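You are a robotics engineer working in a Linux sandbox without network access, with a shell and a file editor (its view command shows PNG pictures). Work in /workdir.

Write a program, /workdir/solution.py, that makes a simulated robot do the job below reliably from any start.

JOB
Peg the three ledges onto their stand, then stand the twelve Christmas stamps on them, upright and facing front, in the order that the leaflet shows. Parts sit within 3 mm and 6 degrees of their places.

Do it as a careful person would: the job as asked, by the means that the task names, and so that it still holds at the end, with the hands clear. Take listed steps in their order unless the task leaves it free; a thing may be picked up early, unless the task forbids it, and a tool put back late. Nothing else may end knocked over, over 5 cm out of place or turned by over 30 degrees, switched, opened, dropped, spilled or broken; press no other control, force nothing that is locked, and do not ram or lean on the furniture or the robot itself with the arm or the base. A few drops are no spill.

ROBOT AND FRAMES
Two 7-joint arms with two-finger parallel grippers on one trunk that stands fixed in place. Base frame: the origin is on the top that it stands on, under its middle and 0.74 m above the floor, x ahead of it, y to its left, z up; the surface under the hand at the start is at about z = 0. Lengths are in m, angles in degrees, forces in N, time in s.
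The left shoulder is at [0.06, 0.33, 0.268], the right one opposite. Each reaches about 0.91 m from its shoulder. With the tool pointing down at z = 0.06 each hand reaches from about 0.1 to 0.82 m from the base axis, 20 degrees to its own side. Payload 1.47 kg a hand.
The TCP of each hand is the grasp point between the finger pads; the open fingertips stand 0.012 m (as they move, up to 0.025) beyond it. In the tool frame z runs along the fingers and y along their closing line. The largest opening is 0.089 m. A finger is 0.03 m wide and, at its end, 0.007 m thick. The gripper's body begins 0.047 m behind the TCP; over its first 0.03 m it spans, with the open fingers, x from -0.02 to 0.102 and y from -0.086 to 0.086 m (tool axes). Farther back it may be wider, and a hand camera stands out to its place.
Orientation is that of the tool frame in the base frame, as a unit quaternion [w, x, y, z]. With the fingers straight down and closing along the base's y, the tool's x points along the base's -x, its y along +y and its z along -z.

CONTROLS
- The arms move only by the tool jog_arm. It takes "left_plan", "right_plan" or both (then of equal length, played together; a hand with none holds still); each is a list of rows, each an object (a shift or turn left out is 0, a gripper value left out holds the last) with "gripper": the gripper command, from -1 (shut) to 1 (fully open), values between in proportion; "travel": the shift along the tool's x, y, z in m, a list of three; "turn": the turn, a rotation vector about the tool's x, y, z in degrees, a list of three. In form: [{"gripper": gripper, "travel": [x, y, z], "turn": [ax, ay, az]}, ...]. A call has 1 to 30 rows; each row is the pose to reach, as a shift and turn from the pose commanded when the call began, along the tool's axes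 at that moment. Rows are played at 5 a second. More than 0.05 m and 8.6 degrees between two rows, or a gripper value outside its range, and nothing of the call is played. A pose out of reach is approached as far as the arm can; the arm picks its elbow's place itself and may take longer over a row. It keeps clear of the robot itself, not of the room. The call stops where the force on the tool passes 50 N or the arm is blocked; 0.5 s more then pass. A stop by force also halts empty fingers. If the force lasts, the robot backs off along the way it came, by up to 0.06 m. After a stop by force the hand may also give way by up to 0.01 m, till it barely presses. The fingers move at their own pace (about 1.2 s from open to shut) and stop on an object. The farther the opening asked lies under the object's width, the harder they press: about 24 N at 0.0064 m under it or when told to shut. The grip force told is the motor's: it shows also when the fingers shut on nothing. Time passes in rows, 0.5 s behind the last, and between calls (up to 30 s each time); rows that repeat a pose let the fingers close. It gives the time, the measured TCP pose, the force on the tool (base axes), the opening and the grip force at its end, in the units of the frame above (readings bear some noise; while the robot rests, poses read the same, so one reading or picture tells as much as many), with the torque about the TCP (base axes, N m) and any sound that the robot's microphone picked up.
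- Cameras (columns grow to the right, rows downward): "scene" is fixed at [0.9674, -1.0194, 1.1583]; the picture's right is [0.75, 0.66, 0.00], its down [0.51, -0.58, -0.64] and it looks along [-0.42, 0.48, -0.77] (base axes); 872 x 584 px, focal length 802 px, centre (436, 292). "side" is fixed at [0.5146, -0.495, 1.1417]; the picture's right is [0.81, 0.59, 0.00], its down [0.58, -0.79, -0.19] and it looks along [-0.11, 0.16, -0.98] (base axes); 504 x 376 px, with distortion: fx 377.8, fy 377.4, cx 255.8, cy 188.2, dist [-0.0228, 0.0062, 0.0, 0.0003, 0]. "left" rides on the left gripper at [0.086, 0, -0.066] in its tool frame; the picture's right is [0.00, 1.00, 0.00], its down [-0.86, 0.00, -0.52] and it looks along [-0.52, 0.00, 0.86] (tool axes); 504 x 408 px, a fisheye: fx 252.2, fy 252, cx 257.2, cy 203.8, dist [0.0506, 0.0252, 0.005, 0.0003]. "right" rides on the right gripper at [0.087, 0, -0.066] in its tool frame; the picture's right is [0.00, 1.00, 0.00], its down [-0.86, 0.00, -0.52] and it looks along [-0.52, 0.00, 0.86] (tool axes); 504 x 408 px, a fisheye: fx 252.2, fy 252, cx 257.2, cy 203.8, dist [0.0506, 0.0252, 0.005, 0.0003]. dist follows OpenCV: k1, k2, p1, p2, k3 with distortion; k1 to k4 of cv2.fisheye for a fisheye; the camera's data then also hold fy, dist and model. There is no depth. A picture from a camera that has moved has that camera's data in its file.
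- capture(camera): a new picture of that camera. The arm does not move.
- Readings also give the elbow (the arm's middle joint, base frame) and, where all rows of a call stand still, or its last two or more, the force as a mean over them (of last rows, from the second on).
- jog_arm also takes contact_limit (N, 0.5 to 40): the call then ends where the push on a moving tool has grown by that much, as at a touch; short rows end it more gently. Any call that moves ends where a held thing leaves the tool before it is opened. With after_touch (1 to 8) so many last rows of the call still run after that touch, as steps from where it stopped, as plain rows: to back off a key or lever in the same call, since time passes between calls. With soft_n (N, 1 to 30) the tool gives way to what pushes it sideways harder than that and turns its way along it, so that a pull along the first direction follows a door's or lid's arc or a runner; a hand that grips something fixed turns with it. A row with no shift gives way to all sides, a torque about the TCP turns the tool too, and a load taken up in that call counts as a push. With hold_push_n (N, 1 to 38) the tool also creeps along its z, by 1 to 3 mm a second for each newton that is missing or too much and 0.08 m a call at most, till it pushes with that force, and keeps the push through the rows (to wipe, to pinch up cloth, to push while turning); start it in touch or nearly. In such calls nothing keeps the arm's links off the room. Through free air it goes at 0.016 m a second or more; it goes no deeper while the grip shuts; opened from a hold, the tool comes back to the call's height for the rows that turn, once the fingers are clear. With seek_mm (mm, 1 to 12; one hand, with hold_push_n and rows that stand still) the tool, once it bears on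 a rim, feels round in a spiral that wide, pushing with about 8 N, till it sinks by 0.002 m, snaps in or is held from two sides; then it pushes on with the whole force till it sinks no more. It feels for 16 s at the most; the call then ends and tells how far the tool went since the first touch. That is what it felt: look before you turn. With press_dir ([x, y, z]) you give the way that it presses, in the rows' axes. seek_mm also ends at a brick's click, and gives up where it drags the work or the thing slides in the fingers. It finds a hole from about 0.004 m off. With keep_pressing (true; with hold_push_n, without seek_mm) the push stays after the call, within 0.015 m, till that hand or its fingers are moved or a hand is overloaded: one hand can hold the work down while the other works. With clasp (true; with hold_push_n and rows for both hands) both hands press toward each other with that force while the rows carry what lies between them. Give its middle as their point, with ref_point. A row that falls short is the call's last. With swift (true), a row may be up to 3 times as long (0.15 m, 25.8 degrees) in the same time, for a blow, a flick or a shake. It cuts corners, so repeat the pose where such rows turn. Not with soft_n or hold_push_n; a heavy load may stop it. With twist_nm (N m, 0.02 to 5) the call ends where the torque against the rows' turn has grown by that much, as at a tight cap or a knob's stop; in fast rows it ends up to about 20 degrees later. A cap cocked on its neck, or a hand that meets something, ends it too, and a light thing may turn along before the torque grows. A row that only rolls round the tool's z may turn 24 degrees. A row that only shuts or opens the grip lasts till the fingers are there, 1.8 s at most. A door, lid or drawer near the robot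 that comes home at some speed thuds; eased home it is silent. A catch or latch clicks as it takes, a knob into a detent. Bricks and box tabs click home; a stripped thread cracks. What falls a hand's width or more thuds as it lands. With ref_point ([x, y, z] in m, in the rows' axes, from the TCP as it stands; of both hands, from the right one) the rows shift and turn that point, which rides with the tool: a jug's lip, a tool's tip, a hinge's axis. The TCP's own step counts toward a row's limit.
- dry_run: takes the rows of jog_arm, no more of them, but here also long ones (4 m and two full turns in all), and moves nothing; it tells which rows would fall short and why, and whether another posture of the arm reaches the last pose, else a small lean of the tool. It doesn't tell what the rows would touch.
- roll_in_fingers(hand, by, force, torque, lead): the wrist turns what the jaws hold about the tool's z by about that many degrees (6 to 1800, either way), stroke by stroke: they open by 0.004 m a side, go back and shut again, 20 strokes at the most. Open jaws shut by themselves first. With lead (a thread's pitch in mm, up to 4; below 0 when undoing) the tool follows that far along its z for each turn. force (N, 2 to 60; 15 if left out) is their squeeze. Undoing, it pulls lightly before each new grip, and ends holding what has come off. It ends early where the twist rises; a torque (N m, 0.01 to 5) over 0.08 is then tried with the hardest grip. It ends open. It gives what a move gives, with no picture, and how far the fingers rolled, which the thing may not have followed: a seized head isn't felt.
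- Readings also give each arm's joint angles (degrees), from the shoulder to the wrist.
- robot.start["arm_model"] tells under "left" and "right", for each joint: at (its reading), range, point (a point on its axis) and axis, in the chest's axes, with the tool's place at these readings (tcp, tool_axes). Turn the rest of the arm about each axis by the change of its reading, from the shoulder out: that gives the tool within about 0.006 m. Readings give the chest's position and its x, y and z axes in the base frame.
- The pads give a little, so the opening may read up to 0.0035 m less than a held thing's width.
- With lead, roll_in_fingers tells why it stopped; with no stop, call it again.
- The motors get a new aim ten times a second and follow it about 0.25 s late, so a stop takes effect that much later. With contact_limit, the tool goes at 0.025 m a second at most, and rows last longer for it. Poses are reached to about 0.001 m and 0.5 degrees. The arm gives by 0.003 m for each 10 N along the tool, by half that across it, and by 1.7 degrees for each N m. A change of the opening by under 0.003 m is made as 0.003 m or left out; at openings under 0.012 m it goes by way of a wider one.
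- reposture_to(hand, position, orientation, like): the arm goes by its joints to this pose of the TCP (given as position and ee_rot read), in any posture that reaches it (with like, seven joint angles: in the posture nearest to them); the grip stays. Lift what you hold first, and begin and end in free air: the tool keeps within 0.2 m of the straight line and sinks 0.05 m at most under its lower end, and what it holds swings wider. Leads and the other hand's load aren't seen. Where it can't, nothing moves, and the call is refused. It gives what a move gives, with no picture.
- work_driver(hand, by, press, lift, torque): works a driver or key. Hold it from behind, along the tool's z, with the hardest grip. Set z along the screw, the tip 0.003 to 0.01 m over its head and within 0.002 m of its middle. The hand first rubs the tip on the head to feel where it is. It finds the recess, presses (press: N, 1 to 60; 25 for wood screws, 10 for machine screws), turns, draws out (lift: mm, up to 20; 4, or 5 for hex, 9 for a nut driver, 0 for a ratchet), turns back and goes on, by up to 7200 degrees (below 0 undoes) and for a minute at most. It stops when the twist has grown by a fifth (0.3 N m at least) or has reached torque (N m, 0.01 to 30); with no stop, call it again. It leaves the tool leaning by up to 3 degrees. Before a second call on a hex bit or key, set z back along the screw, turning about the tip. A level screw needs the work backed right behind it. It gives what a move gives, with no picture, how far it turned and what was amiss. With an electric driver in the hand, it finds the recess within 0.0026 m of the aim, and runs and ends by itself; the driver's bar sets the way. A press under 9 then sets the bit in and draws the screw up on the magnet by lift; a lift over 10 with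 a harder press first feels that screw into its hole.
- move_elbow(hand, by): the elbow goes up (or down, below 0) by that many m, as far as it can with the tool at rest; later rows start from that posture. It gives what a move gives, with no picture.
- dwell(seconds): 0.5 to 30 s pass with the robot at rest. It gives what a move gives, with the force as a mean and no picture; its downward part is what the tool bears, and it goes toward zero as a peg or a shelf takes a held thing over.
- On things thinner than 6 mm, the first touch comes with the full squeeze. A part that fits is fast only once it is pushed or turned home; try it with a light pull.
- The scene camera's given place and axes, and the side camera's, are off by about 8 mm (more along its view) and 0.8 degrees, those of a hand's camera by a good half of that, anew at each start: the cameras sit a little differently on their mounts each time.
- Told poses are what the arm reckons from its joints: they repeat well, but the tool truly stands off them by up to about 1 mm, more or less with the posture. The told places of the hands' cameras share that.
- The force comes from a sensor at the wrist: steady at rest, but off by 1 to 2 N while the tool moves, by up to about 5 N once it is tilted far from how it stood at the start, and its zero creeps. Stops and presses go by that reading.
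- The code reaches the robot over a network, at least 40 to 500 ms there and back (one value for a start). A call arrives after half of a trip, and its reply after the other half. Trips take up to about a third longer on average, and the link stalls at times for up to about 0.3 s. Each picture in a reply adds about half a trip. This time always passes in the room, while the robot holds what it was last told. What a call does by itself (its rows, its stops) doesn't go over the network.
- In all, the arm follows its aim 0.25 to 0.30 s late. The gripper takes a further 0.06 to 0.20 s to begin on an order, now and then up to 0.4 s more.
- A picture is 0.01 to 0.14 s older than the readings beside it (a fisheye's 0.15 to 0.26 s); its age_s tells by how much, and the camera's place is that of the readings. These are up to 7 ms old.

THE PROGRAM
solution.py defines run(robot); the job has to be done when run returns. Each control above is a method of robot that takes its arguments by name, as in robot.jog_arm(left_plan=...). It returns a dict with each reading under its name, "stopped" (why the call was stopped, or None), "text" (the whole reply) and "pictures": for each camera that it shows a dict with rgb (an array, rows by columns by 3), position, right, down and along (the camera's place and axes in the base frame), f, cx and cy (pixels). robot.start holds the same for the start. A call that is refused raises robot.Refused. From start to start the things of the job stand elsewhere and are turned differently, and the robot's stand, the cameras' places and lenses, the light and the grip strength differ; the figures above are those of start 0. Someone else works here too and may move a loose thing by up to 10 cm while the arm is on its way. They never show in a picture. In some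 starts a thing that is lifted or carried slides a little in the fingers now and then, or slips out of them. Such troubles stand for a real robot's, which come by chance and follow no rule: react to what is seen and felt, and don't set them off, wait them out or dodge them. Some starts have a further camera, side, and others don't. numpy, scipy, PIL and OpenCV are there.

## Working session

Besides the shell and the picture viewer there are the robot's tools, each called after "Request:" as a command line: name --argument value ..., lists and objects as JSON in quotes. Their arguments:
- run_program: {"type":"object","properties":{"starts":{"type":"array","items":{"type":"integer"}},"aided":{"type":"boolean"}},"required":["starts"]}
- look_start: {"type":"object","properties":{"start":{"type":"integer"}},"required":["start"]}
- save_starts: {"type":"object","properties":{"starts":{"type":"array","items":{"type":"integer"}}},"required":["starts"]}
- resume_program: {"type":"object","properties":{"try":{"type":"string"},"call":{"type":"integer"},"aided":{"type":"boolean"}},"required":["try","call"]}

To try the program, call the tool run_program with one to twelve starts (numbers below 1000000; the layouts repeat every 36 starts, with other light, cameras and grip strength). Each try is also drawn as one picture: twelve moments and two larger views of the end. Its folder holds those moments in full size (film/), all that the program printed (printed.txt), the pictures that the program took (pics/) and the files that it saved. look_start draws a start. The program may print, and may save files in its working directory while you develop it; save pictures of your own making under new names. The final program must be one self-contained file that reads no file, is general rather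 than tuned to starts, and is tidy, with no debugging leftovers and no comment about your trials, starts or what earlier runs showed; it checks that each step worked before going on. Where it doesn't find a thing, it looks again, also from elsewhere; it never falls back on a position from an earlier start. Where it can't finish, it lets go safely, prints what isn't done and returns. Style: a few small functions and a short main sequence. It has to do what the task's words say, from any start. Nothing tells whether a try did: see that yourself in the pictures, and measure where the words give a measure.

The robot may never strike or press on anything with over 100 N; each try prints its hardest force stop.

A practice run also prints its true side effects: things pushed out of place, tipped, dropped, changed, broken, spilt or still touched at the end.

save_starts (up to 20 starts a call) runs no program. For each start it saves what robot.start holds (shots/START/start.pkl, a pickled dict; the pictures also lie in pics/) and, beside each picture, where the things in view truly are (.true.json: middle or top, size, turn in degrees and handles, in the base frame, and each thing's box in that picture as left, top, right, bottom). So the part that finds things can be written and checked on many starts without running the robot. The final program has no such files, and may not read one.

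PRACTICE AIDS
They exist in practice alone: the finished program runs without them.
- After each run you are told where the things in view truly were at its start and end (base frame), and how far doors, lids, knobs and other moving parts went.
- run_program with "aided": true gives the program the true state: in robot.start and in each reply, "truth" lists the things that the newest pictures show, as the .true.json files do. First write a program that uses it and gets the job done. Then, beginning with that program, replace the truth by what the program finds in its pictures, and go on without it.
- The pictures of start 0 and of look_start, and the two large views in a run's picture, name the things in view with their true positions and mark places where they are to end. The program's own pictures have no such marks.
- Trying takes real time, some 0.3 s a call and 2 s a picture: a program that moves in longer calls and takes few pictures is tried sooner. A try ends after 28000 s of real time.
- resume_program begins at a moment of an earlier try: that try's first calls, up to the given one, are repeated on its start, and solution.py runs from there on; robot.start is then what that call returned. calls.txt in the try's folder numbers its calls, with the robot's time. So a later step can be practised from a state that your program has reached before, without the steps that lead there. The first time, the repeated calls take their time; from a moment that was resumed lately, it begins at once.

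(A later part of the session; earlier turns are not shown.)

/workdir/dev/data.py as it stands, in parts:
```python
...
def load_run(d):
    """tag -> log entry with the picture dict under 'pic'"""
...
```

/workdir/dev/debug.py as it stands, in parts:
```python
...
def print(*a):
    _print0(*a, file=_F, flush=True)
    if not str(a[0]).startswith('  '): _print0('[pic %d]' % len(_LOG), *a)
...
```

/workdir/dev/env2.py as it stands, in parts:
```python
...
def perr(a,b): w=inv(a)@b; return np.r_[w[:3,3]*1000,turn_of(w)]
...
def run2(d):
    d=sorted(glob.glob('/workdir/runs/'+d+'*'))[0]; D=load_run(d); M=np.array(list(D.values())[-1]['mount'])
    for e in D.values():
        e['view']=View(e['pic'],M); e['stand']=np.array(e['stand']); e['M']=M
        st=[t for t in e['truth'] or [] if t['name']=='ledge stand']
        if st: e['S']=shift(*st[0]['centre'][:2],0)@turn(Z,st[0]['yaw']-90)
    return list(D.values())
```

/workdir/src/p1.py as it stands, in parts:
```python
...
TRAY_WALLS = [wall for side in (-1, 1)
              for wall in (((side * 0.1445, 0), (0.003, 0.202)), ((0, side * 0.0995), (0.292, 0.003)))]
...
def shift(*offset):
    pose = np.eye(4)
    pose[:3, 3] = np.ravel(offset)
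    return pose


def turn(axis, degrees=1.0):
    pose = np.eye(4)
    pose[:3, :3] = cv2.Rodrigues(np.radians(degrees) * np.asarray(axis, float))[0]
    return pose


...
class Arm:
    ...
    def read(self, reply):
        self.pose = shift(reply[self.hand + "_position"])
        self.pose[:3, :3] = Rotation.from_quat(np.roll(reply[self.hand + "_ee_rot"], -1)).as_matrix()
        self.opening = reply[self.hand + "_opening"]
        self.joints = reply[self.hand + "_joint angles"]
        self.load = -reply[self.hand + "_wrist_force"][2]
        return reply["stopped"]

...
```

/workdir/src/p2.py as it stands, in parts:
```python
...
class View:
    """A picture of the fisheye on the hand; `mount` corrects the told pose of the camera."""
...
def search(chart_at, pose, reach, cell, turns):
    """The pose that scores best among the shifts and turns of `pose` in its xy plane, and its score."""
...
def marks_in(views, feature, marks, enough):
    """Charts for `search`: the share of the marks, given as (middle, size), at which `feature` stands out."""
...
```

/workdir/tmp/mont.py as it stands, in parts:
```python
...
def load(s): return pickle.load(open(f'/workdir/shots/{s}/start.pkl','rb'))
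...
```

```bash
cd /workdir && grep -H "TRUTH" runs/01[456]_*/dbg.txt | sed 's/runs\///; s/\/dbg.txt: *TRUTH//' | cut -c1-150 | head -60; echo; grep -n "drag" runs/017_start14/dbg.txt | head -14 | cut -c1-200
```

```text
015_start34 snowman stamp [0.185, -0.324, 0.171] -> [0.185, -0.324, 0.156] 90.0 0
015_start34 candy cane stamp [0.359, 0.045, 0.023] -> [0.355, 0.135, 0.023] 96.0 90
015_start34 candy cane stamp [0.186, -0.254, 0.17] -> [0.355, 0.135, 0.023] 96.0 90
015_start34 candy cane stamp [0.186, -0.254, 0.169] -> [0.186, -0.253, 0.155] 90.0 0
015_start34 cottage stamp [0.185, -0.182, 0.169] -> [0.185, -0.183, 0.154] 90.0 0
015_start34 lantern stamp [0.185, -0.111, 0.171] -> [0.185, -0.111, 0.156] 90.0 0
015_start34 cocoa stamp [0.24, -0.324, 0.122] -> [0.24, -0.324, 0.107] 90.0 0
015_start34 wool hat stamp [0.238, -0.254, 0.123] -> [0.239, -0.253, 0.107] 90.0 0
015_start34 pudding stamp [0.239, -0.182, 0.122] -> [0.239, -0.182, 0.106] 90.0 0
015_start34 skate stamp [0.238, -0.11, 0.124] -> [0.239, -0.111, 0.108] 90.0 0
015_start34 sled stamp [0.272, -0.479, 0.023] -> [0.443, -0.219, 0.019] 180.0 90
015_start34 sled stamp [0.294, -0.324, 0.075] -> [0.292, -0.324, 0.058] 90.0 0
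015_start34 robin stamp [0.294, -0.253, 0.076] -> [0.294, -0.253, 0.06] 90.0 0
015_start34 drum stamp [0.36, -0.479, 0.023] -> [0.443, -0.22, 0.019] 180.0 90
015_start34 drum stamp [0.293, -0.182, 0.076] -> [0.293, -0.183, 0.059] 90.0 0
015_start34 bow stamp [0.293, -0.111, 0.075] -> [0.293, -0.111, 0.06] 90.0 0
016_start1 snowman stamp [0.224, -0.421, 0.17] -> [0.224, -0.421, 0.156] 90.0 0
016_start1 candy cane stamp [0.224, -0.35, 0.169] -> [0.225, -0.35, 0.155] 90.0 0
016_start1 cottage stamp [0.224, -0.279, 0.168] -> [0.225, -0.28, 0.154] 90.0 0
016_start1 lantern stamp [0.224, -0.208, 0.17] -> [0.225, -0.208, 0.156] 90.0 0
016_start1 cocoa stamp [0.278, -0.421, 0.12] -> [0.277, -0.422, 0.107] 90.0 0
016_start1 wool hat stamp [0.278, -0.35, 0.121] -> [0.279, -0.35, 0.107] 90.0 0
016_start1 pudding stamp [0.278, -0.279, 0.12] -> [0.279, -0.279, 0.106] 90.0 0
016_start1 skate stamp [0.278, -0.208, 0.122] -> [0.279, -0.208, 0.108] 89.0 0
016_start1 sled stamp [0.331, -0.421, 0.074] -> [0.328, -0.421, 0.058] 90.0 0
016_start1 robin stamp [0.332, -0.351, 0.075] -> [0.332, -0.351, 0.06] 90.0 0
016_start1 drum stamp [0.332, -0.28, 0.075] -> [0.33, -0.28, 0.059] 90.0 0
016_start1 bow stamp [0.332, -0.208, 0.074] -> [0.332, -0.208, 0.06] 90.0 0
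016_start10 snowman stamp [0.224, -0.42, 0.17] -> [0.224, -0.421, 0.156] 90.0 0
016_start10 candy cane stamp [0.224, -0.35, 0.169] -> [0.224, -0.35, 0.155] 90.0 0
016_start10 cottage stamp [0.224, -0.279, 0.169] -> [0.224, -0.279, 0.154] 90.0 0
016_start10 lantern stamp [0.224, -0.208, 0.171] -> [0.224, -0.208, 0.156] 90.0 0
016_start10 cocoa stamp [0.278, -0.421, 0.121] -> [0.278, -0.421, 0.107] 90.0 0
016_start10 wool hat stamp [0.278, -0.349, 0.122] -> [0.278, -0.35, 0.107] 90.0 0
016_start10 pudding stamp [0.278, -0.279, 0.121] -> [0.278, -0.279, 0.106] 90.0 0
016_start10 skate stamp [0.278, -0.208, 0.122] -> [0.278, -0.207, 0.108] 90.0 0
016_start10 sled stamp [0.334, -0.421, 0.074] -> [0.332, -0.421, 0.058] 90.0 0
016_start10 robin stamp [0.332, -0.35, 0.075] -> [0.332, -0.35, 0.06] 90.0 0
016_start10 drum stamp [0.332, -0.279, 0.074] -> [0.332, -0.279, 0.059] 90.0 0
016_start10 bow stamp [0.332, -0.208, 0.075] -> [0.332, -0.207, 0.06] 90.0 0
016_start11 snowman stamp [0.274, -0.371, 0.17] -> [0.275, -0.371, 0.156] 90.0 0
016_start11 candy cane stamp [0.274, -0.3, 0.17] -> [0.274, -0.301, 0.155] 90.0 0
016_start11 cottage stamp [0.363, -0.613, 0.023] -> [0.393, -0.617, 0.023] 91.0 90
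016_start11 cottage stamp [0.274, -0.229, 0.168] -> [0.275, -0.229, 0.154] 90.0 0
016_start11 lantern stamp [0.274, -0.158, 0.17] -> [0.275, -0.159, 0.156] 90.0 0
016_start11 cocoa stamp [0.328, -0.371, 0.121] -> [0.329, -0.371, 0.107] 90.0 0
016_start11 wool hat stamp [0.328, -0.301, 0.121] -> [0.328, -0.301, 0.107] 90.0 0
016_start11 pudding stamp [0.328, -0.229, 0.12] -> [0.328, -0.229, 0.106] 90.0 0
016_start11 skate stamp [0.328, -0.159, 0.122] -> [0.328, -0.159, 0.108] 90.0 0
016_start11 sled stamp [0.383, -0.371, 0.074] -> [0.38, -0.371, 0.058] 89.0 0
016_start11 robin stamp [0.382, -0.301, 0.075] -> [0.382, -0.301, 0.06] 90.0 0
016_start11 drum stamp [0.382, -0.23, 0.074] -> [0.382, -0.23, 0.059] 90.0 0
016_start11 bow stamp [0.382, -0.159, 0.074] -> [0.382, -0.159, 0.06] 90.0 0
016_start12 snowman stamp [0.226, -0.42, 0.171] -> [0.226, -0.42, 0.156] 90.0 0
016_start12 candy cane stamp [0.225, -0.349, 0.17] -> [0.226, -0.349, 0.155] 90.0 0
016_start12 cottage stamp [0.226, -0.279, 0.169] -> [0.225, -0.279, 0.154] 90.0 0
016_start12 lantern stamp [0.225, -0.208, 0.171] -> [0.225, -0.207, 0.156] 90.0 0
016_start12 cocoa stamp [0.28, -0.42, 0.122] -> [0.28, -0.42, 0.107] 90.0 0
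016_start12 wool hat stamp [0.279, -0.349, 0.122] -> [0.28, -0.349, 0.107] 90.0 0
016_start12 pudding stamp [0.279, -0.278, 0.121] -> [0.279, -0.278, 0.106] 90.0 0

63:  (38 t=71 repo peg_ledge/pick_ledge/choose_ledge/drag/travel/swing) [ 537.2 -319.   113.4] F[0.0, 0.2, 0.4] o=0.0888 q[  6  10  -5 125   2  45  90]  
64:  (39 t=73 jog_ peg_ledge/pick_ledge/choose_ledge/drag/go/call) [ 537.4 -318.    51.1] F[0.4, 0.1, 0.3] o=0.0000 q[  2  18  -1 127   0  35  91]  
65:  (40 t=75 jog_ peg_ledge/pick_ledge/choose_ledge/drag/feel/go/call) [ 537.5 -318.3   43. ] F[0.1, 0.2, 0.5] o=0.0000 q[  2  19  -1 127   0  34  91] TOUCH 
66:  (41 t=78 jog_ peg_ledge/pick_ledge/choose_ledge/drag/go/call) [ 550.2 -296.3   42.9] F[-0.6, -0.8, 5.2] o=0.0000 q[  4  21   0 124   0  35  94]  
67:  (42 t=79 jog_ peg_ledge/pick_ledge/choose_ledge/drag/go/call) [ 549.2 -296.5  110.8] F[-0.1, 0.1, -0.1] o=0.0000 q[  4  13  -1 122   0  46  94]  
74:  (46 t=87 repo peg_ledge/pick_ledge/choose_ledge/drag/travel/swing) [ 541.7 -313.8  112.9] F[-0.1, 0.4, 0.1] o=0.0888 q[  2  11   0 123   0  46  91]  
75:  (47 t=89 jog_ peg_ledge/pick_ledge/choose_ledge/drag/go/call) [ 541.4 -313.4   51.3] F[-0.3, 0.2, 0.4] o=0.0000 q[  3  18  -1 126   0  36  92]  
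76:  (48 t=91 jog_ peg_ledge/pick_ledge/choose_ledge/drag/feel/go/call) [ 541.8 -313.3   42.9] F[-0.3, 0.6, 0.8] o=0.0000 q[  3  20  -1 126   0  35  91] TOUCH 
77:  (49 t=94 jog_ peg_ledge/pick_ledge/choose_ledge/drag/go/call) [ 536.2 -336.9   42.9] F[0.3, 3.8, 5.9] o=0.0000 q[  0  19  -1 127   1  34  88]  
78:  (50 t=95 jog_ peg_ledge/pick_ledge/choose_ledge/drag/go/call) [ 534.8 -337.7  110.7] F[-0.4, -0.1, 0.4] o=0.0000 q[  1  10  -2 125   0  45  88]  
85:  (54 t=103 repo peg_ledge/pick_ledge/choose_ledge/drag/travel/swing) [ 541.4 -313.4  113.3] F[0.0, -0.2, 0.6] o=0.0884 q[  2  11   0 124   0  46  92]  
86:  (55 t=105 jog_ peg_ledge/pick_ledge/choose_ledge/drag/go/call) [ 541.5 -313.5   51.4] F[-0.4, 0.6, 0.3] o=0.0000 q[  2  18   0 126   0  36  92]  
87:  (56 t=107 jog_ peg_ledge/pick_ledge/choose_ledge/drag/feel/go/call) [ 541.4 -313.1   43. ] F[0.3, -0.1, 0.4] o=0.0000 q[  2  19   0 126   0  35  92] TOUCH 
88:  (57 t=110 jog_ peg_ledge/pick_ledge/choose_ledge/drag/go/call) [ 535.5 -337.1   42.7] F[0.5, 3.3, 6.0] o=0.0000 q[  0  18  -1 127   1  34  88]  
```

```bash
cd /workdir && cat runs/017_start18/dbg.txt | grep -v "^  (" | head -30; python dev/data.py runs/017_start18 3 1 003 007 002 006 001 004
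```

```text
  [pic 000 call 4] survey/glance_at_stand/look
    search find_stand [ 2.97 -1.55 -1.  ] score 0.17
    search find_stand [-0.6   0.31 -0.6 ] score 0.20
    search find_stand [  1.5 -42.    0. ] score 0.89
    search find_stand [-0.  -0.6 -0.2] score 0.93
    STAND err [14.5 -2.6 -0.2]
  [pic 001 call 7] survey/look
  [pic 002 call 10] survey/look
  [pic 003 call 13] survey/look
  [pic 004 call 16] survey/look
  [pic 005 call 19] survey/look
  [pic 006 call 22] survey/look
  [pic 007 call 25] survey/look
  [pic 008 call 28] survey/read_order/look
    search find_tray [-12.   9.  -0.] score 0.65
```

View /workdir/tmp/a.png

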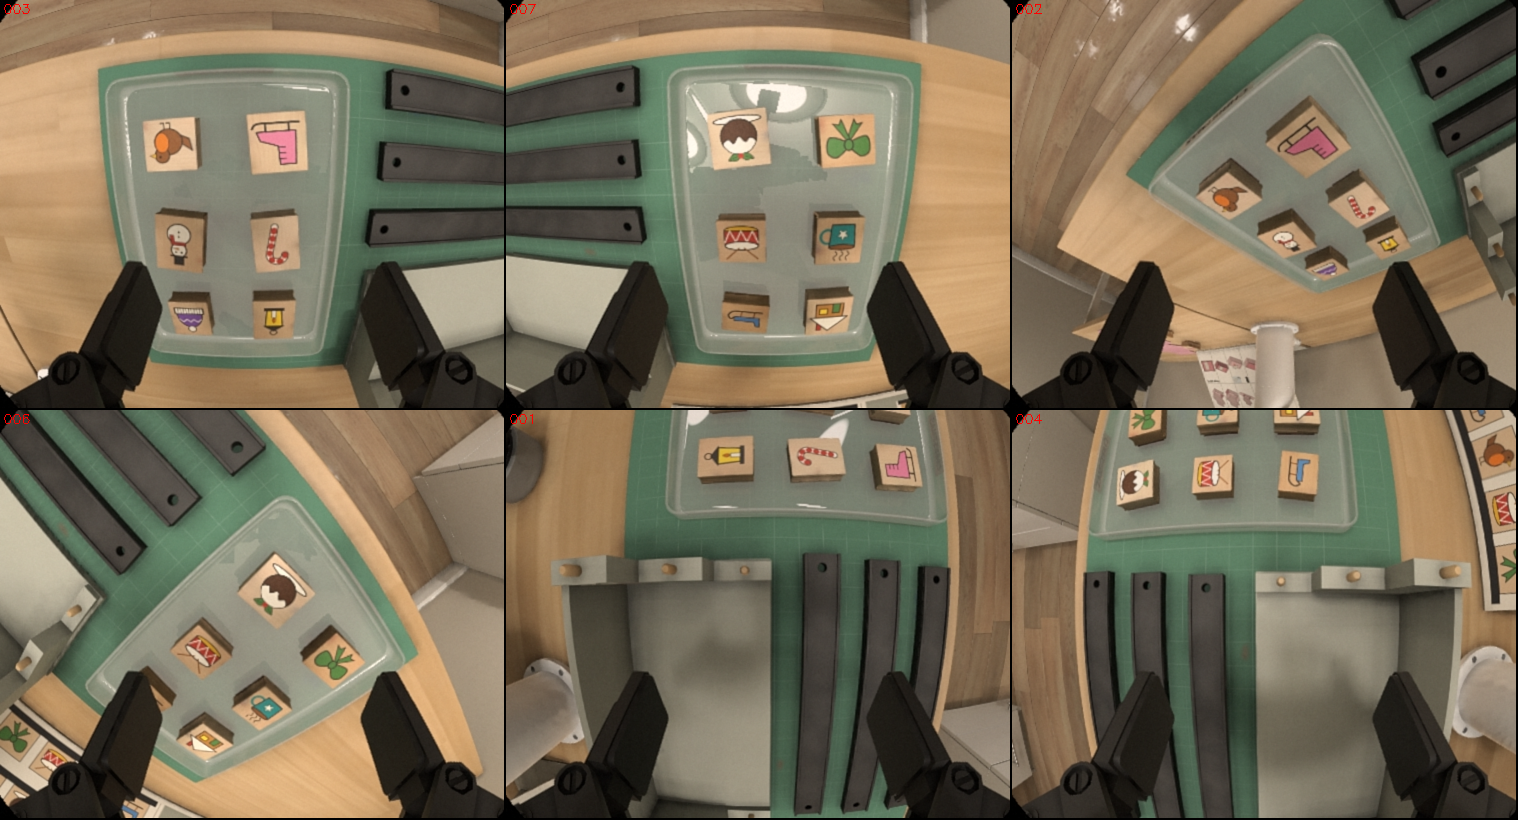

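```bash
cd /workdir && grep -h "search find_tray" runs/01[67]_*/dbg.txt | awk '{print $NF}' | sort | uniq -c | tr '\n' ' '; echo; grep -H "TRUTH" runs/01[3456]_*/dbg.txt | sed 's/runs\///; s/\/dbg.txt: *TRUTH//' | grep -v " 0$" | cut -c1-150; grep -H "TRUTH ledge stand\|TRUTH.*tray" runs/01[3456]_*/dbg.txt | sed 's/runs\///; s/\/dbg.txt: *TRUTH//'; python - <<'E'
import json
L=json.load(open('/workdir/runs/017_start18/log.json'))
for t in L[3]['truth']: print({k:v for k,v in t.items() if k!='box'})
E
```

```text
      8 0.42       7 0.43       1 0.44       1 0.65       1 0.75       1 0.83       1 0.86       1 0.88       1 0.95       1 0.96       1 0.98       1 0.99       1 1.08       3 1.10       3 1.12       1 1.13       1 1.14       2 1.17       2 1.18       1 1.19       3 1.20       3 1.22       1 1.23       3 1.24       3 1.25       1 1.26       4 1.27       2 1.28       2 1.29       3 1.31       1 1.32       1 1.33       3 1.34       8 1.35       6 1.36       4 1.37       2 1.38       5 1.39       1 1.40       3 1.41       1 1.42       1 1.43       1 1.44       2 1.45       3 1.46       4 1.47 
015_start34 candy cane stamp [0.359, 0.045, 0.023] -> [0.355, 0.135, 0.023] 96.0 90
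015_start34 candy cane stamp [0.186, -0.254, 0.17] -> [0.355, 0.135, 0.023] 96.0 90
015_start34 sled stamp [0.272, -0.479, 0.023] -> [0.443, -0.219, 0.019] 180.0 90
015_start34 drum stamp [0.36, -0.479, 0.023] -> [0.443, -0.22, 0.019] 180.0 90
016_start11 cottage stamp [0.363, -0.613, 0.023] -> [0.393, -0.617, 0.023] 91.0 90
016_start5 sled stamp [0.313, -0.577, 0.023] -> [0.327, -0.668, 0.023] 86.0 90
016_start8 candy cane stamp [0.4, -0.053, 0.023] -> [0.425, -0.004, 0.023] 95.0 90
016_start9 sled stamp [0.363, -0.527, 0.023] -> [0.359, -0.528, 0.023] 93.0 90
016_start9 drum stamp [0.45, -0.527, 0.023] -> [0.452, -0.528, 0.023] 91.0 90
016_start9 cottage stamp [0.363, -0.613, 0.023] -> [0.402, -0.498, 0.023] 92.0 90
016_start9 sled stamp [0.359, -0.528, 0.023] -> [0.359, -0.532, 0.023] 96.0 90
016_start9 bow stamp [0.537, -0.613, 0.023] -> [0.541, -0.611, 0.023] 98.0 90
016_start9 cocoa stamp [0.45, -0.613, 0.023] -> [0.454, -0.614, 0.023] 93.0 90
016_start9 pudding stamp [0.537, -0.527, 0.023] -> [0.538, -0.525, 0.023] 98.0 90
016_start9 sled stamp [0.359, -0.532, 0.023] -> [0.691, -0.299, 0.002] -178.0 91
016_start9 drum stamp [0.453, -0.529, 0.023] -> [0.647, -0.134, 0.015] -178.0 91
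016_start9 bow stamp [0.541, -0.611, 0.023] -> [0.685, -0.09, 0.004] -178.0 91
016_start9 cocoa stamp [0.454, -0.614, 0.023] -> [0.687, -0.132, 0.003] -178.0 91
016_start9 pudding stamp [0.538, -0.525, 0.023] -> [0.64, -0.093, 0.017] -178.0 91
016_start9 cottage stamp [0.402, -0.499, 0.023] -> [0.563, -0.263, 0.038] -178.0 91
016_start9 sled stamp [0.691, -0.299, 0.002] -> [0.7, -0.295, 0.0] -177.0 91
016_start9 drum stamp [0.647, -0.134, 0.015] -> [0.653, -0.132, 0.013] -177.0 91
016_start9 bow stamp [0.685, -0.09, 0.004] -> [0.69, -0.086, 0.003] -177.0 91
016_start9 cocoa stamp [0.687, -0.132, 0.003] -> [0.694, -0.129, 0.002] -177.0 91
016_start9 pudding stamp [0.64, -0.093, 0.017] -> [0.646, -0.09, 0.015] -177.0 91
016_start9 cottage stamp [0.563, -0.263, 0.038] -> [0.572, -0.261, 0.035] -177.0 91
016_start9 cottage stamp [0.572, -0.261, 0.035] -> [0.574, -0.262, 0.035] -177.0 91
016_start9 sled stamp [0.7, -0.295, 0.0] -> [0.967, -0.006, -0.716] -114.0 90
016_start9 drum stamp [0.653, -0.132, 0.013] -> [1.037, -0.093, -0.728] 153.0 90
016_start9 bow stamp [0.69, -0.086, 0.003] -> [0.863, -0.063, -0.728] -152.0 90
016_start9 cocoa stamp [0.694, -0.129, 0.002] -> [0.731, -0.102, -0.718] 4.0 90
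016_start9 pudding stamp [0.646, -0.09, 0.015] -> [0.918, 0.164, -0.728] 7.0 90
016_start9 cottage stamp [0.574, -0.262, 0.035] -> [1.248, -0.261, -0.728] -48.0 90
016_start4 ledge stand [0.283, -0.303, 0.07] -> [0.292, -0.274, 0.07] 90.0 0
{'name': 'ledge stand', 'centre': [0.277, -0.315, 0.07], 'size': [0.324, 0.158, 0.125], 'yaw': 90.0, 'tilt': 0, 'foot_top_z': [0.007, 0.132]}
{'name': 'stamp ledge', 'centre': [0.538, -0.319, 0.015], 'size': [0.328, 0.036, 0.015], 'yaw': 90.0, 'tilt': 0, 'foot_top_z': [0.007, 0.022]}
{'name': 'stamp ledge', 'centre': [0.472, -0.315, 0.015], 'size': [0.328, 0.036, 0.015], 'yaw': 90.0, 'tilt': 0, 'foot_top_z': [0.007, 0.022]}
{'name': 'stamp ledge', 'centre': [0.406, -0.311, 0.015], 'size': [0.328, 0.036, 0.015], 'yaw': 90.0, 'tilt': 0, 'foot_top_z': [0.007, 0.022]}
{'name': 'sled stamp', 'centre': [0.313, -0.577, 0.023], 'size': [0.047, 0.024, 0.038], 'yaw': 84.0, 'tilt': 90, 'foot_top_z': [0.011, 0.035]}
{'name': 'robin stamp', 'centre': [0.487, 0.033, 0.023], 'size': [0.044, 0.024, 0.042], 'yaw': 91.0, 'tilt': 90, 'foot_top_z': [0.011, 0.035]}
{'name': 'drum stamp', 'centre': [0.4, -0.577, 0.023], 'size': [0.042, 0.024, 0.04], 'yaw': 91.0, 'tilt': 90, 'foot_top_z': [0.011, 0.035]}
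{'name': 'bow stamp', 'centre': [0.487, -0.663, 0.023], 'size': [0.046, 0.024, 0.041], 'yaw': 96.0, 'tilt': 90, 'foot_top_z': [0.011, 0.035]}
{'name': 'cocoa stamp', 'centre': [0.4, -0.663, 0.023], 'size': [0.043, 0.024, 0.045], 'yaw': 91.0, 'tilt': 90, 'foot_top_z': [0.011, 0.035]}
{'name': 'wool hat stamp', 'centre': [0.313, 0.033, 0.023], 'size': [0.041, 0.024, 0.046], 'yaw': 92.0, 'tilt': 90, 'foot_top_z': [0.011, 0.035]}
{'name': 'pudding stamp', 'centre': [0.487, -0.577, 0.023], 'size': [0.046, 0.024, 0.044], 'yaw': 96.0, 'tilt': 90, 'foot_top_z': [0.011, 0.035]}
{'name': 'skate stamp', 'centre': [0.487, -0.053, 0.023], 'size': [0.045, 0.024, 0.047], 'yaw': 95.0, 'tilt': 90, 'foot_top_z': [0.011, 0.035]}
{'name': 'snowman stamp', 'centre': [0.4, 0.033, 0.023], 'size': [0.044, 0.024, 0.054], 'yaw': 84.0, 'tilt': 90, 'foot_top_z': [0.011, 0.035]}
{'name': 'candy cane stamp', 'centre': [0.4, -0.053, 0.023], 'size': [0.04, 0.024, 0.052], 'yaw': 96.0, 'tilt': 90, 'foot_top_z': [0.011, 0.035]}
{'name': 'cottage stamp', 'centre': [0.313, -0.663, 0.023], 'size': [0.047, 0.024, 0.05], 'yaw': 91.0, 'tilt': 90, 'foot_top_z': [0.011, 0.035]}
{'name': 'lantern stamp', 'centre': [0.313, -0.053, 0.023], 'size': [0.042, 0.024, 0.053], 'yaw': 90.0, 'tilt': 90, 'foot_top_z': [0.011, 0.035]}
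```

```bash
cd /workdir && python - <<'E'
import json,glob,numpy as np
for d in sorted(glob.glob('runs/0*_start*')):
    try: L=json.load(open(d+'/log.json'))
    except Exception: continue
    if d.startswith('runs/017'): continue
    known=None
    for e in L:
        ls=[t for t in e.get('truth') or [] if t['name']=='stamp ledge' and t['centre'][2]<0.02]
        st=[t for t in e.get('truth') or [] if t['name']=='ledge stand']
        if known is None and len(ls)==3: known=[np.array(t['centre']) for t in ls]; k0=[k.copy() for k in known]
        if known is None: continue
        for t in ls:
            c=np.array(t['centre'])
            if min(np.linalg.norm(c-k) for k in known)>0.004:
                print(d,e['tag'],e.get('who','')[-30:],c,t['yaw'],'was',[list(k[:2]) for k in k0],'now',[(x['centre'][:2],x['yaw']) for x in ls]); known.append(c)
E
grep -H "" runs/016_*/printed.txt | grep -v END | cut -c1-140 | head -50
```

```text
runs/009_start21 L20_a2  [ 0.476 -0.289  0.015] 89.0 was [[np.float64(0.595), np.float64(-0.325)], [np.float64(0.529), np.float64(-0.32)], [np.float64(0.463), np.float64(-0.316)]] now [([0.595, -0.325], 90.0), ([0.529, -0.32], 90.0), ([0.476, -0.289], 89.0)]
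runs/010_start34 022 peg_ledge/pick_ledge/look [ 0.369 -0.214  0.015] 92.0 was [[np.float64(0.497), np.float64(-0.221)], [np.float64(0.431), np.float64(-0.217)], [np.float64(0.365), np.float64(-0.213)]] now [([0.497, -0.221], 90.0), ([0.431, -0.217], 90.0), ([0.369, -0.214], 92.0)]
runs/012_start34 011 peg_ledge/pick_ledge/look [ 0.347 -0.188  0.015] 90.0 was [[np.float64(0.497), np.float64(-0.221)], [np.float64(0.431), np.float64(-0.217)], [np.float64(0.365), np.float64(-0.213)]] now [([0.497, -0.221], 90.0), ([0.431, -0.217], 90.0), ([0.347, -0.188], 90.0)]
runs/012_start34 045 peg_ledge/pick_ledge/look [ 0.351 -0.189  0.015] 90.0 was [[np.float64(0.497), np.float64(-0.221)], [np.float64(0.431), np.float64(-0.217)], [np.float64(0.365), np.float64(-0.213)]] now [([0.351, -0.189], 90.0)]
runs/012_start34 055 peg_ledge/pick_ledge/look [ 0.355 -0.189  0.015] 91.0 was [[np.float64(0.497), np.float64(-0.221)], [np.float64(0.431), np.float64(-0.217)], [np.float64(0.365), np.float64(-0.213)]] now [([0.355, -0.189], 91.0)]
runs/013_start34 031 peg_ledge/pick_ledge/look [ 0.369 -0.213  0.015] 90.0 was [[np.float64(0.497), np.float64(-0.221)], [np.float64(0.431), np.float64(-0.217)], [np.float64(0.365), np.float64(-0.213)]] now [([0.497, -0.221], 90.0), ([0.431, -0.217], 90.0), ([0.369, -0.213], 90.0)]
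runs/014_start34 012 peg_ledge/pick_ledge/look [ 0.386 -0.192  0.015] 90.0 was [[np.float64(0.497), np.float64(-0.221)], [np.float64(0.431), np.float64(-0.217)], [np.float64(0.365), np.float64(-0.213)]] now [([0.497, -0.221], 90.0), ([0.431, -0.217], 90.0), ([0.386, -0.192], 90.0)]
runs/016_start11/printed.txt:[pic 40] stand_stamp stamp 3 of row 1: it has moved
runs/016_start3/printed.txt:[pic 37] stand_stamp stamp 1 of row 1: it was not found
runs/016_start3/printed.txt:[pic 68] stand_stamp stamp 4 of row 2: it found no way there; nothing moved
runs/016_start3/printed.txt:[pic 99] stand_stamp stamp 1 of row 1: it was not found
runs/016_start3/printed.txt:[pic 103] stand_stamp stamp 1 of row 1: it was not found
runs/016_start3/printed.txt:[pic 104] Not done: stamp 1 of row 1
runs/016_start4/printed.txt:[pic 47] stand_stamp stamp 4 of row 1: the hand has no clear way
runs/016_start4/printed.txt:[pic 49] stand_stamp stamp 4 of row 1: the hand has no clear way
runs/016_start4/printed.txt:[pic 87] stand_stamp stamp 4 of row 3: stopped in row 13 (right hand): the held thing left the tool; the command
runs/016_start4/printed.txt:[pic 91] stand_stamp stamp 4 of row 3: it was not found
runs/016_start4/printed.txt:[pic 92] stand_stamp stamp 4 of row 1: the hand has no clear way
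runs/016_start4/printed.txt:[pic 94] stand_stamp stamp 4 of row 1: the hand has no clear way
runs/016_start4/printed.txt:[pic 98] stand_stamp stamp 4 of row 3: it was not found
runs/016_start4/printed.txt:[pic 102] stand_stamp stamp 4 of row 3: it was not found
runs/016_start4/printed.txt:[pic 103] Not done: stamp 4 of row 1
runs/016_start4/printed.txt:[pic 103] Not done: stamp 4 of row 3
runs/016_start5/printed.txt:[pic 70] stand_stamp stamp 1 of row 3: it has moved
runs/016_start6/printed.txt:[pic 37] stand_stamp stamp 1 of row 1: it was not found
runs/016_start6/printed.txt:[pic 46] stand_stamp stamp 3 of row 1: it was not found
runs/016_start6/printed.txt:[pic 50] stand_stamp stamp 3 of row 1: it was not found
runs/016_start6/printed.txt:[pic 99] stand_stamp stamp 1 of row 1: it was not found
runs/016_start6/printed.txt:[pic 103] stand_stamp stamp 1 of row 1: it was not found
runs/016_start6/printed.txt:[pic 107] stand_stamp stamp 3 of row 1: it was not found
runs/016_start6/printed.txt:[pic 111] stand_stamp stamp 3 of row 1: it was not found
runs/016_start6/printed.txt:[pic 112] Not done: stamp 1 of row 1
runs/016_start6/printed.txt:[pic 112] Not done: stamp 3 of row 1
runs/016_start7/printed.txt:[pic 37] stand_stamp stamp 1 of row 1: it was not found
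runs/016_start7/printed.txt:[pic 46] stand_stamp stamp 3 of row 1: it was not found
runs/016_start7/printed.txt:[pic 50] stand_stamp stamp 3 of row 1: it was not found
runs/016_start7/printed.txt:[pic 99] stand_stamp stamp 1 of row 1: it was not found
runs/016_start7/printed.txt:[pic 103] stand_stamp stamp 1 of row 1: it was not found
runs/016_start7/printed.txt:[pic 107] stand_stamp stamp 3 of row 1: it was not found
runs/016_start7/printed.txt:[pic 111] stand_stamp stamp 3 of row 1: it was not found
runs/016_start7/printed.txt:[pic 112] Not done: stamp 1 of row 1
runs/016_start7/printed.txt:[pic 112] Not done: stamp 3 of row 1
runs/016_start8/printed.txt:[pic 35] stand_stamp stamp 2 of row 1: it has moved
runs/016_start9/printed.txt:[pic 41] stand_stamp stamp 3 of row 1: stopped in row 6 (right hand): the held thing left the tool; the commande
runs/016_start9/printed.txt:[pic 47] stand_stamp stamp 3 of row 1: it has moved
runs/016_start9/printed.txt:[pic 54] stand_stamp stamp 1 of row 2: it has moved
runs/016_start9/printed.txt:[pic 58] stand_stamp stamp 1 of row 2: a tray was not found
runs/016_start9/printed.txt:[pic 65] stand_stamp stamp 3 of row 2: it has moved
runs/016_start9/printed.txt:[pic 69] stand_stamp stamp 3 of row 2: a tray was not found
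runs/016_start9/printed.txt:[pic 76] stand_stamp stamp 1 of row 3: it has moved
runs/016_start9/printed.txt:[pic 80] stand_stamp stamp 1 of row 3: a tray was not found
runs/016_start9/printed.txt:[pic 87] stand_stamp stamp 3 of row 3: it has moved
runs/016_start9/printed.txt:[pic 91] stand_stamp stamp 3 of row 3: a tray was not found
runs/016_start9/printed.txt:[pic 93] stand_stamp stamp 4 of row 3: it has moved
runs/016_start9/printed.txt:[pic 97] stand_stamp stamp 4 of row 3: a tray was not found
runs/016_start9/printed.txt:[pic 99] stand_stamp stamp 3 of row 1: it has moved
runs/016_start9/printed.txt:[pic 102] stand_stamp stamp 3 of row 1: a tray was not found
```

```bash
cd /workdir && cat > dev/t1.py <<'E'
exec(open('/workdir/dev/env2.py').read())
for d in ['016_start%d'%i for i in (1,3,4,5,6,7,8,9,10,11,12,13)]+['017_start%d'%i for i in (14,16,17,18,19,23)]:
    try: L=run2(d+'$' if 0 else d) if d!='016_start1' else None
    except Exception as e: print(d,e); continue
    if L is None:
        D=load_run('/workdir/runs/'+d); M=np.array(list(D.values())[-1]['mount']); L=list(D.values())
        for e in L: e['view']=View(e['pic'],M); e['stand']=np.array(e['stand'])
    st=[t for t in L[1]['truth'] if t['name']=='ledge stand'][0]; S=shift(*st['centre'][:2],0)@turn(Z,st['yaw']-90)
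    out=[]
    for side,ks in ((1,(3,2)),(-1,(7,6))):
        for views in ([L[ks[0]]['view']],[L[k]['view'] for k in ks]):
            inside, outside = (marks_in(views, pallor, [((*np.add(middle, np.sign(middle) * offset), 0.033), np.multiply(size, 0.8)) for middle, size in TRAY_WALLS], 0.05) for offset in (-0.0015, 0.0045))
            pose, score = search(lambda *where: inside(*where) - outside(*where), L[1]['stand']@shift(0.12,side*0.3,0), 0.1, 0.0015, range(-4, 5))
            out.append('%s %.2f'%(perr(S,pose)[[0,1,5]].round(),score))
    print(d,*out)
E
python dev/t1.py
```

```text
016_start1 [122. 304.  -0.] 1.37 [122. 304.  -0.] 1.65 [ 122. -305.   -0.] 1.31 [ 122. -305.   -0.] 1.72
016_start3 [122. 306.  -0.] 1.20 [122. 306.  -0.] 1.51 [ 123. -305.   -0.] 1.10 [ 123. -305.   -0.] 1.60
016_start4 [113. 276.   0.] 1.45 [112. 276.   0.] 1.77 [ 116. -333.    0.] 1.28 [ 116. -333.    0.] 1.71
016_start5 [123. 304.   0.] 1.35 [123. 304.   0.] 1.74 [ 123. -306.    0.] 1.18 [ 123. -306.    0.] 1.66
016_start6 [121. 304.   1.] 1.35 [121. 304.   1.] 1.68 [ 123. -305.   -0.] 1.28 [ 123. -306.    1.] 1.72
016_start7 [121. 307.   1.] 1.46 [121. 307.   1.] 1.82 [ 125. -304.    1.] 1.41 [ 125. -304.    1.] 1.80
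016_start8 [122. 303.  -0.] 1.22 [122. 303.  -0.] 1.50 [ 121. -306.   -0.] 1.23 [ 121. -306.   -0.] 1.69
016_start9 [121. 305.   0.] 1.33 [121. 305.   0.] 1.72 [ 122. -304.    0.] 1.25 [ 122. -304.    0.] 1.71
016_start10 [122. 305.  -0.] 0.98 [122. 305.  -0.] 1.46 [ 122. -305.   -0.] 0.86 [ 122. -305.   -0.] 1.43
016_start11 [123. 305.   0.] 1.31 [121. 305.   0.] 1.71 [ 122. -305.    0.] 1.32 [ 122. -305.    0.] 1.76
016_start12 [123. 305.  -1.] 0.83 [123. 305.   0.] 1.35 [ 123. -314.    0.] 0.75 [ 123. -305.   -1.] 1.37
016_start13 [122. 306.  -0.] 1.26 [122. 306.  -0.] 1.66 [ 124. -303.   -0.] 1.14 [ 124. -305.   -0.] 1.62
017_start14 [122. 304.  -0.] 1.18 [122. 304.  -0.] 1.59 [ 122. -304.   -0.] 0.96 [ 122. -304.   -0.] 1.49
017_start16 [123. 306.   0.] 0.99 [123. 306.   0.] 1.49 [ 126. -306.    0.] 0.88 [ 126. -306.    0.] 1.49
017_start17 [122. 305.  -0.] 1.17 [122. 305.  -0.] 1.56 [ 123. -305.   -0.] 1.10 [ 123. -305.   -0.] 1.64
017_start18 [124. 306.  -0.] 0.65 [124. 306.  -0.] 1.14 [ 135. -222.   -0.] 0.66 [ 123. -306.   -0.] 1.21
017_start19 [123. 305.   0.] 1.27 [123. 305.   0.] 1.62 [ 123. -306.    0.] 1.12 [ 123. -306.    0.] 1.64
017_start23 [107. 279.   1.] 1.08 [107. 279.   1.] 1.53 [ 117. -332.    1.] 0.95 [ 117. -332.    1.] 1.53
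```

```bash
cd /workdir && cat dev/stat.py; python dev/stat.py 016 | cut -c1-220 | head -60; for s in 4 9; do grep -B8 -A1 "held thing left" runs/016_start$s/dbg.txt | grep "^  (" | cut -c1-170 | head -9; done
```

```text
import sys,re,glob,numpy as np
np.set_printoptions(precision=1,suppress=True,linewidth=220)
num=lambda s:[float(x) for x in re.findall(r'-?\d+\.?\d*',s)]
for d in sorted(glob.glob('/workdir/runs/'+sys.argv[1]+'*')):
    L=open(d+'/dbg.txt').read().split('\n'); print('==',d[14:])
    S=np.array([num(l) for l in L if 'SETIN' in l]).reshape(-1,3); print('  setin z',S[:,2],' moved',[(i,tuple(s[:2].round(1).tolist())) for i,s in enumerate(S) if abs(s[:2]).max()>1.1])
    who=''
    for l in L:
        m=re.match(r'  \[pic (\d+) call \d+\] (.*)',l)
        if m: pic,who=m.groups()
        if 'seek' in l and who=='stand_stamp/look' and 'None' not in l:
            v=num(l.split('[')[1].split(']')[0]); 
            if abs(v[0])>1.5 or abs(v[2])>2.5 or abs(v[4])>4: print('  slide',pic,l.strip())
        if 'search shows' in l and who=='peg_ledge/look':
            pass
        if 'STAND err' in l and 'measure' in who: print('  st',np.array(num(l)),end='')
    print()
== 016_start1
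  setin z [-0.3 -0.2 -0.6  0.4  0.1 -0.1 -0.1  0.5  0.2  0.  -0.3 -0.2 -0.3 -0.5 -0.6]  moved []
  st [-0.2 -0.5 -0.1]  st [ 0.1 -0.2 -0.1]  st [-0.2 -0.5 -0.1]  st [ 0.1 -0.5 -0.2]  slide 071 seek stamp 1 of row 3 like 0.95 [-0.04  0.    0.63 -0.   -8.81 -0.  ] err [-0.02 -1.75  0.56  0.33 -8.92 -0.08]
  slide 081 seek stamp 3 of row 3 like 0.95 [ 0.01 -0.    0.09  0.   -6.64 -0.  ] err [ 0.21 -1.09  0.5   0.   -6.64 -0.13]

== 016_start10
  setin z [-0.2  0.1  0.  -0.6 -0.4 -0.9 -0.7 -0.6 -0.7 -1.  -0.9 -1.  -0.8 -1.1 -1.2]  moved []
  st [-0.5  0.1 -0.1]  st [ 0.1  0.1 -0.1]  st [-0.2 -0.5 -0.4]  st [ 0.4  0.4 -0. ]  slide 071 seek stamp 1 of row 3 like 0.95 [ 0.21  0.   -1.53 -0.   -4.9  -0.  ] err [ 0.76  0.31 -1.03 -0.07 -4.9  -0.04]

== 016_start11
  setin z [-0.3 -0.6 -0.1  0.1 -0.6 -0.6 -0.1  0.2 -0.2 -0.4 -0.3 -0.4 -0.6 -0.5 -0.7]  moved []
  st [ 0.2  0.2 -0. ]  st [ 0.5  0.2 -0.1]  st [-0.1  0.5  0.1]  st [ 0.2 -0.1  0.1]  slide 075 seek stamp 1 of row 3 like 0.96 [-0.31  0.   -0.56  0.   -7.59 -0.  ] err [ 0.5   0.3  -0.18 -0.26 -7.85 -0.05]

== 016_start12
  setin z [ 0.2 -0.6  0.  -0.9 -0.9 -0.7 -1.  -0.9 -1.3 -0.7 -1.3 -1.  -0.9 -1.4 -1.8]  moved []
  st [ 0.3  0.1 -0. ]  st [0.9 0.7 0.2]  st [0.7 0.4 0.1]  st [0.9 1.  0.1]  slide 046 seek stamp 4 of row 1 like 0.97 [ 7.58  0.   -2.54  0.   -4.76 -0.  ] err [ 0.6  -0.24  0.   -0.05 -0.59  0.13]
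  slide 051 seek stamp 1 of row 2 like 0.98 [ 4.23  0.   -4.18 -0.   -4.78  0.  ] err [ 0.6  -0.63 -0.88 -0.08 -3.83  0.22]

== 016_start13
  setin z [-0.1 -0.4 -0.1 -0.6 -0.8 -1.2 -0.7 -0.6 -0.9 -1.1 -1.1 -0.9 -1.1 -1.3 -1.8]  moved []
  st [0.6 0.2 0.3]  st [0.6 0.5 0.3]  st [0.9 0.2 0.3]  st [1.2 0.2 0.2]  slide 081 seek stamp 3 of row 3 like 0.97 [ 0.    0.   -1.12  0.   -6.46  0.  ] err [ 0.28 -0.25 -1.67 -0.08 -6.66  0.23]

== 016_start3
  setin z [-0.7  0.1  0.2 -0.6 -0.8 -1.5 -1.6 -0.6 -1.  -1.4 -0.9 -0.6 -1.3 -1.5 -1.1]  moved []
  st [0.7 0.1 0.1]  st [1.3 0.4 0.2]  st [ 0.7  0.1 -0. ]  st [ 1.  -0.2  0.1]
== 016_start4
  setin z [-0.3  0.5 -0.5 -0.5 -0.5 -0.6 -0.3 -0.4 -1.4 -1.1 -1.  -0.5 -1. ]  moved [(2, (-1.3, -0.2))]
  st [ 0.5  0.1 -0.3]  st [ 0.7 -1.3 -1.1]  st [ 0.7  0.2 -0.3]  st [ 1.3  0.2 -0.3]  st [ 1.6  0.2 -0.4]  st [ 1.3  0.2 -0.2]  slide 053 seek stamp 1 of row 2 like 0.97 [-0.25 -0.   -1.3   0.   -4.51 -0.  ] err [ 0.63 -
  slide 072 seek stamp 1 of row 3 like 0.96 [ 0.17  0.   -1.02 -0.   -4.18 -0.  ] err [ 0.44  0.33 -0.45  0.1  -4.43  0.14]
  slide 077 seek stamp 2 of row 3 like 0.96 [ 0.33  0.   -3.36 -0.    1.99  0.  ] err [ 0.95  0.22 -0.48  0.08  1.68 -0.1 ]

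== 016_start5
  setin z [-0.2 -0.1 -0.1 -0.9 -0.3 -1.2 -1.  -0.7 -0.6 -0.8 -1.  -1.1 -1.1 -1.3 -1. ]  moved []
  st [ 0.6 -0.1 -0.1]  st [ 0.9 -0.3 -0.1]  st [-0.  -0.1 -0. ]  st [ 1.5  0.2 -0.1]  slide 076 seek stamp 1 of row 3 like 0.95 [ 0.07 -0.   -1.58 -0.   -4.79  0.  ] err [ 0.71 -0.6  -1.63 -0.11 -3.66  0.1 ]

== 016_start6
  setin z [ 0.4  0.1 -0.1 -0.9 -0.9 -0.5 -0.6 -0.6 -0.5 -0.7 -1.1 -0.9 -1.6 -1.5]  moved []
  st [ 0.1 -0.7  0.2]  st [ 0.4 -0.7  0.2]  st [-0.2 -0.4  0.2]  st [ 0.4 -0.4  0.2]  slide 073 seek stamp 4 of row 2 like 0.90 [-0.12 -1.5   1.01  0.   -6.8   0.  ] err [ 0.49 -0.72  1.56 -0.03 -6.56  0.16]
  slide 079 seek stamp 1 of row 3 like 0.95 [ 0.16  0.   -0.06 -0.   -5.33  0.  ] err [ 1.09 -0.56 -0.25  0.1  -4.44  0.23]

== 016_start7
  setin z [-0.5  0.1  0.1 -0.6 -0.7 -0.5 -0.1 -0.8 -0.9 -0.7 -0.5 -0.6 -0.6 -0.3]  moved []
  st [0.6 0.5 0.5]  st [1.2 0.5 0.4]  st [1.5 0.2 0.4]  st [ 1.6 -0.7  0.5]  slide 059 seek stamp 1 of row 2 like 0.96 [-0.19 -0.   -1.65 -0.   -4.26 -0.  ] err [ 0.13 -0.52 -1.88  0.38 -4.16  0.07]
  slide 088 seek stamp 3 of row 3 like 0.97 [ 0.29 -0.   -1.43  0.   -4.52  0.  ] err [ 0.8  -0.1  -1.11 -0.29 -4.57  0.14]

== 016_start8
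  setin z [-0.4  0.  -0.2 -0.7 -0.3 -0.6 -1.3 -0.9 -0.4 -1.  -0.6 -0.8 -0.8 -1.2 -0.9]  moved [(11, (-2.4, 0.2))]
  st [-0.4 -0.7 -0.2]  st [-0.1 -0.4 -0. ]  st [-0.7 -0.4 -0.1]  st [-0.1 -0.1 -0.1]  slide 075 seek stamp 1 of row 3 like 0.94 [-0.04 -0.   -0.97 -0.   -9.2   0.  ] err [ 0.48 -0.33 -1.44  0.12 -9.32 -0.19]
  slide 076 seek stamp 1 of row 3 like 0.93 [ 0.22  1.5  -1.38  0.   12.37  0.  ] err [ 3.75  0.71 -3.44  0.05 21.23 -0.02]
  slide 085 seek stamp 3 of row 3 like 0.90 [-0.02  0.   -0.92  0.   -6.49 -0.  ] err [ 0.55 -1.54 -0.97 -0.18 -6.65  0.1 ]

== 016_start9
  setin z [ 0.2  0.1  0.1  0.1  0.2 -0.1 -0.2 -0.1 -0.1]  moved []
  st [-0.5  0.4 -0. ]  st [0.1 0.4 0.1]  st [-1.1  0.1 -0.1]  st [0.1 0.4 0.1]
  (363 t=592 jog_ stand_stamp/pick_stamp/go) [ 481.4 -651.8   64.3] F[1.1, 0.2, 0.6] o=0.0619 q[ -45   20   -1  128   90   34 -132]  
  (364 t=595 jog_ stand_stamp/pick_stamp/take/feel/go) [ 480.7 -652.2   40.2] F[1.1, 0.5, 0.5] o=0.0619 q[ -45   24   -1  127   94   34 -137]  
  (365 t=597 jog_ stand_stamp/pick_stamp/take/grip/go) [ 480.7 -652.2   40.2] F[1.0, 0.6, 0.8] o=0.0460 q[ -45   24   -1  127   94   34 -137]  
  (367 t=599 jog_ stand_stamp/carry/go) [ 480.8 -652.3   90.4] F[0.8, 0.6, 0.5] o=0.0460 q[ -44   16   -2  130   86   34 -127]  
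  (368 t=600 jog_ stand_stamp/carry/go) [ 480.5 -652.2   90.3] F[0.8, 0.3, -0.3] o=0.0460 q[-24  19 -16 120  20  37 -61]  
  (369 t=604 jog_ stand_stamp/carry/go) [ 463.2 -167.9   99.9] F[1.1, 0.1, 0.0] o=0.0307 q[ 16  21   2 110   7  73  15]  ['stopped in row 13 (right hand): the held thing 
  (370 t=608 jog_ back_off/go) [ 480.6 -651.9   89.9] F[1.4, 0.4, 0.2] o=0.0000 q[-25  19 -15 120  20  37 -60]  
  (158 t=284 jog_ stand_stamp/pick_stamp/go) [ 352.  -613.4   64.3] F[-0.4, -0.2, 0.1] o=0.0629 q[ -48    4   -9  151   93   38 -142]  
  (159 t=286 jog_ stand_stamp/pick_stamp/take/feel/go) [ 352.5 -613.6   39.8] F[-0.3, -0.1, 0.4] o=0.0629 q[ -48    9   -9  149   98   39 -148]  
  (160 t=288 jog_ stand_stamp/pick_stamp/take/grip/go) [ 352.5 -613.6   40.1] F[-0.5, 0.1, 0.8] o=0.0467 q[ -48    9   -9  149   98   39 -148]  
  (162 t=290 jog_ stand_stamp/carry/go) [ 352.6 -613.2   90.1] F[-0.3, -0.2, -0.3] o=0.0467 q[ -47   -2   -9  152   87   37 -136]  
  (163 t=292 jog_ stand_stamp/carry/go) [ 352.8 -613.4   90.3] F[-0.2, 0.1, -0.1] o=0.0467 q[-46  -2  -1 147  16  29 -61]  
  (164 t=293 jog_ stand_stamp/carry/go) [ 420.7 -430.4   94.4] F[0.1, 0.2, 0.3] o=0.0219 q[-31  -1  16 141  -2  46 -14]  ['stopped in row 6 (right hand): the held thing l
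  (165 t=296 jog_ back_off/go) [ 352.4 -613.7   90.2] F[-0.3, -0.1, 0.3] o=0.0000 q[-43  -2  -4 147  16  29 -61]  
```

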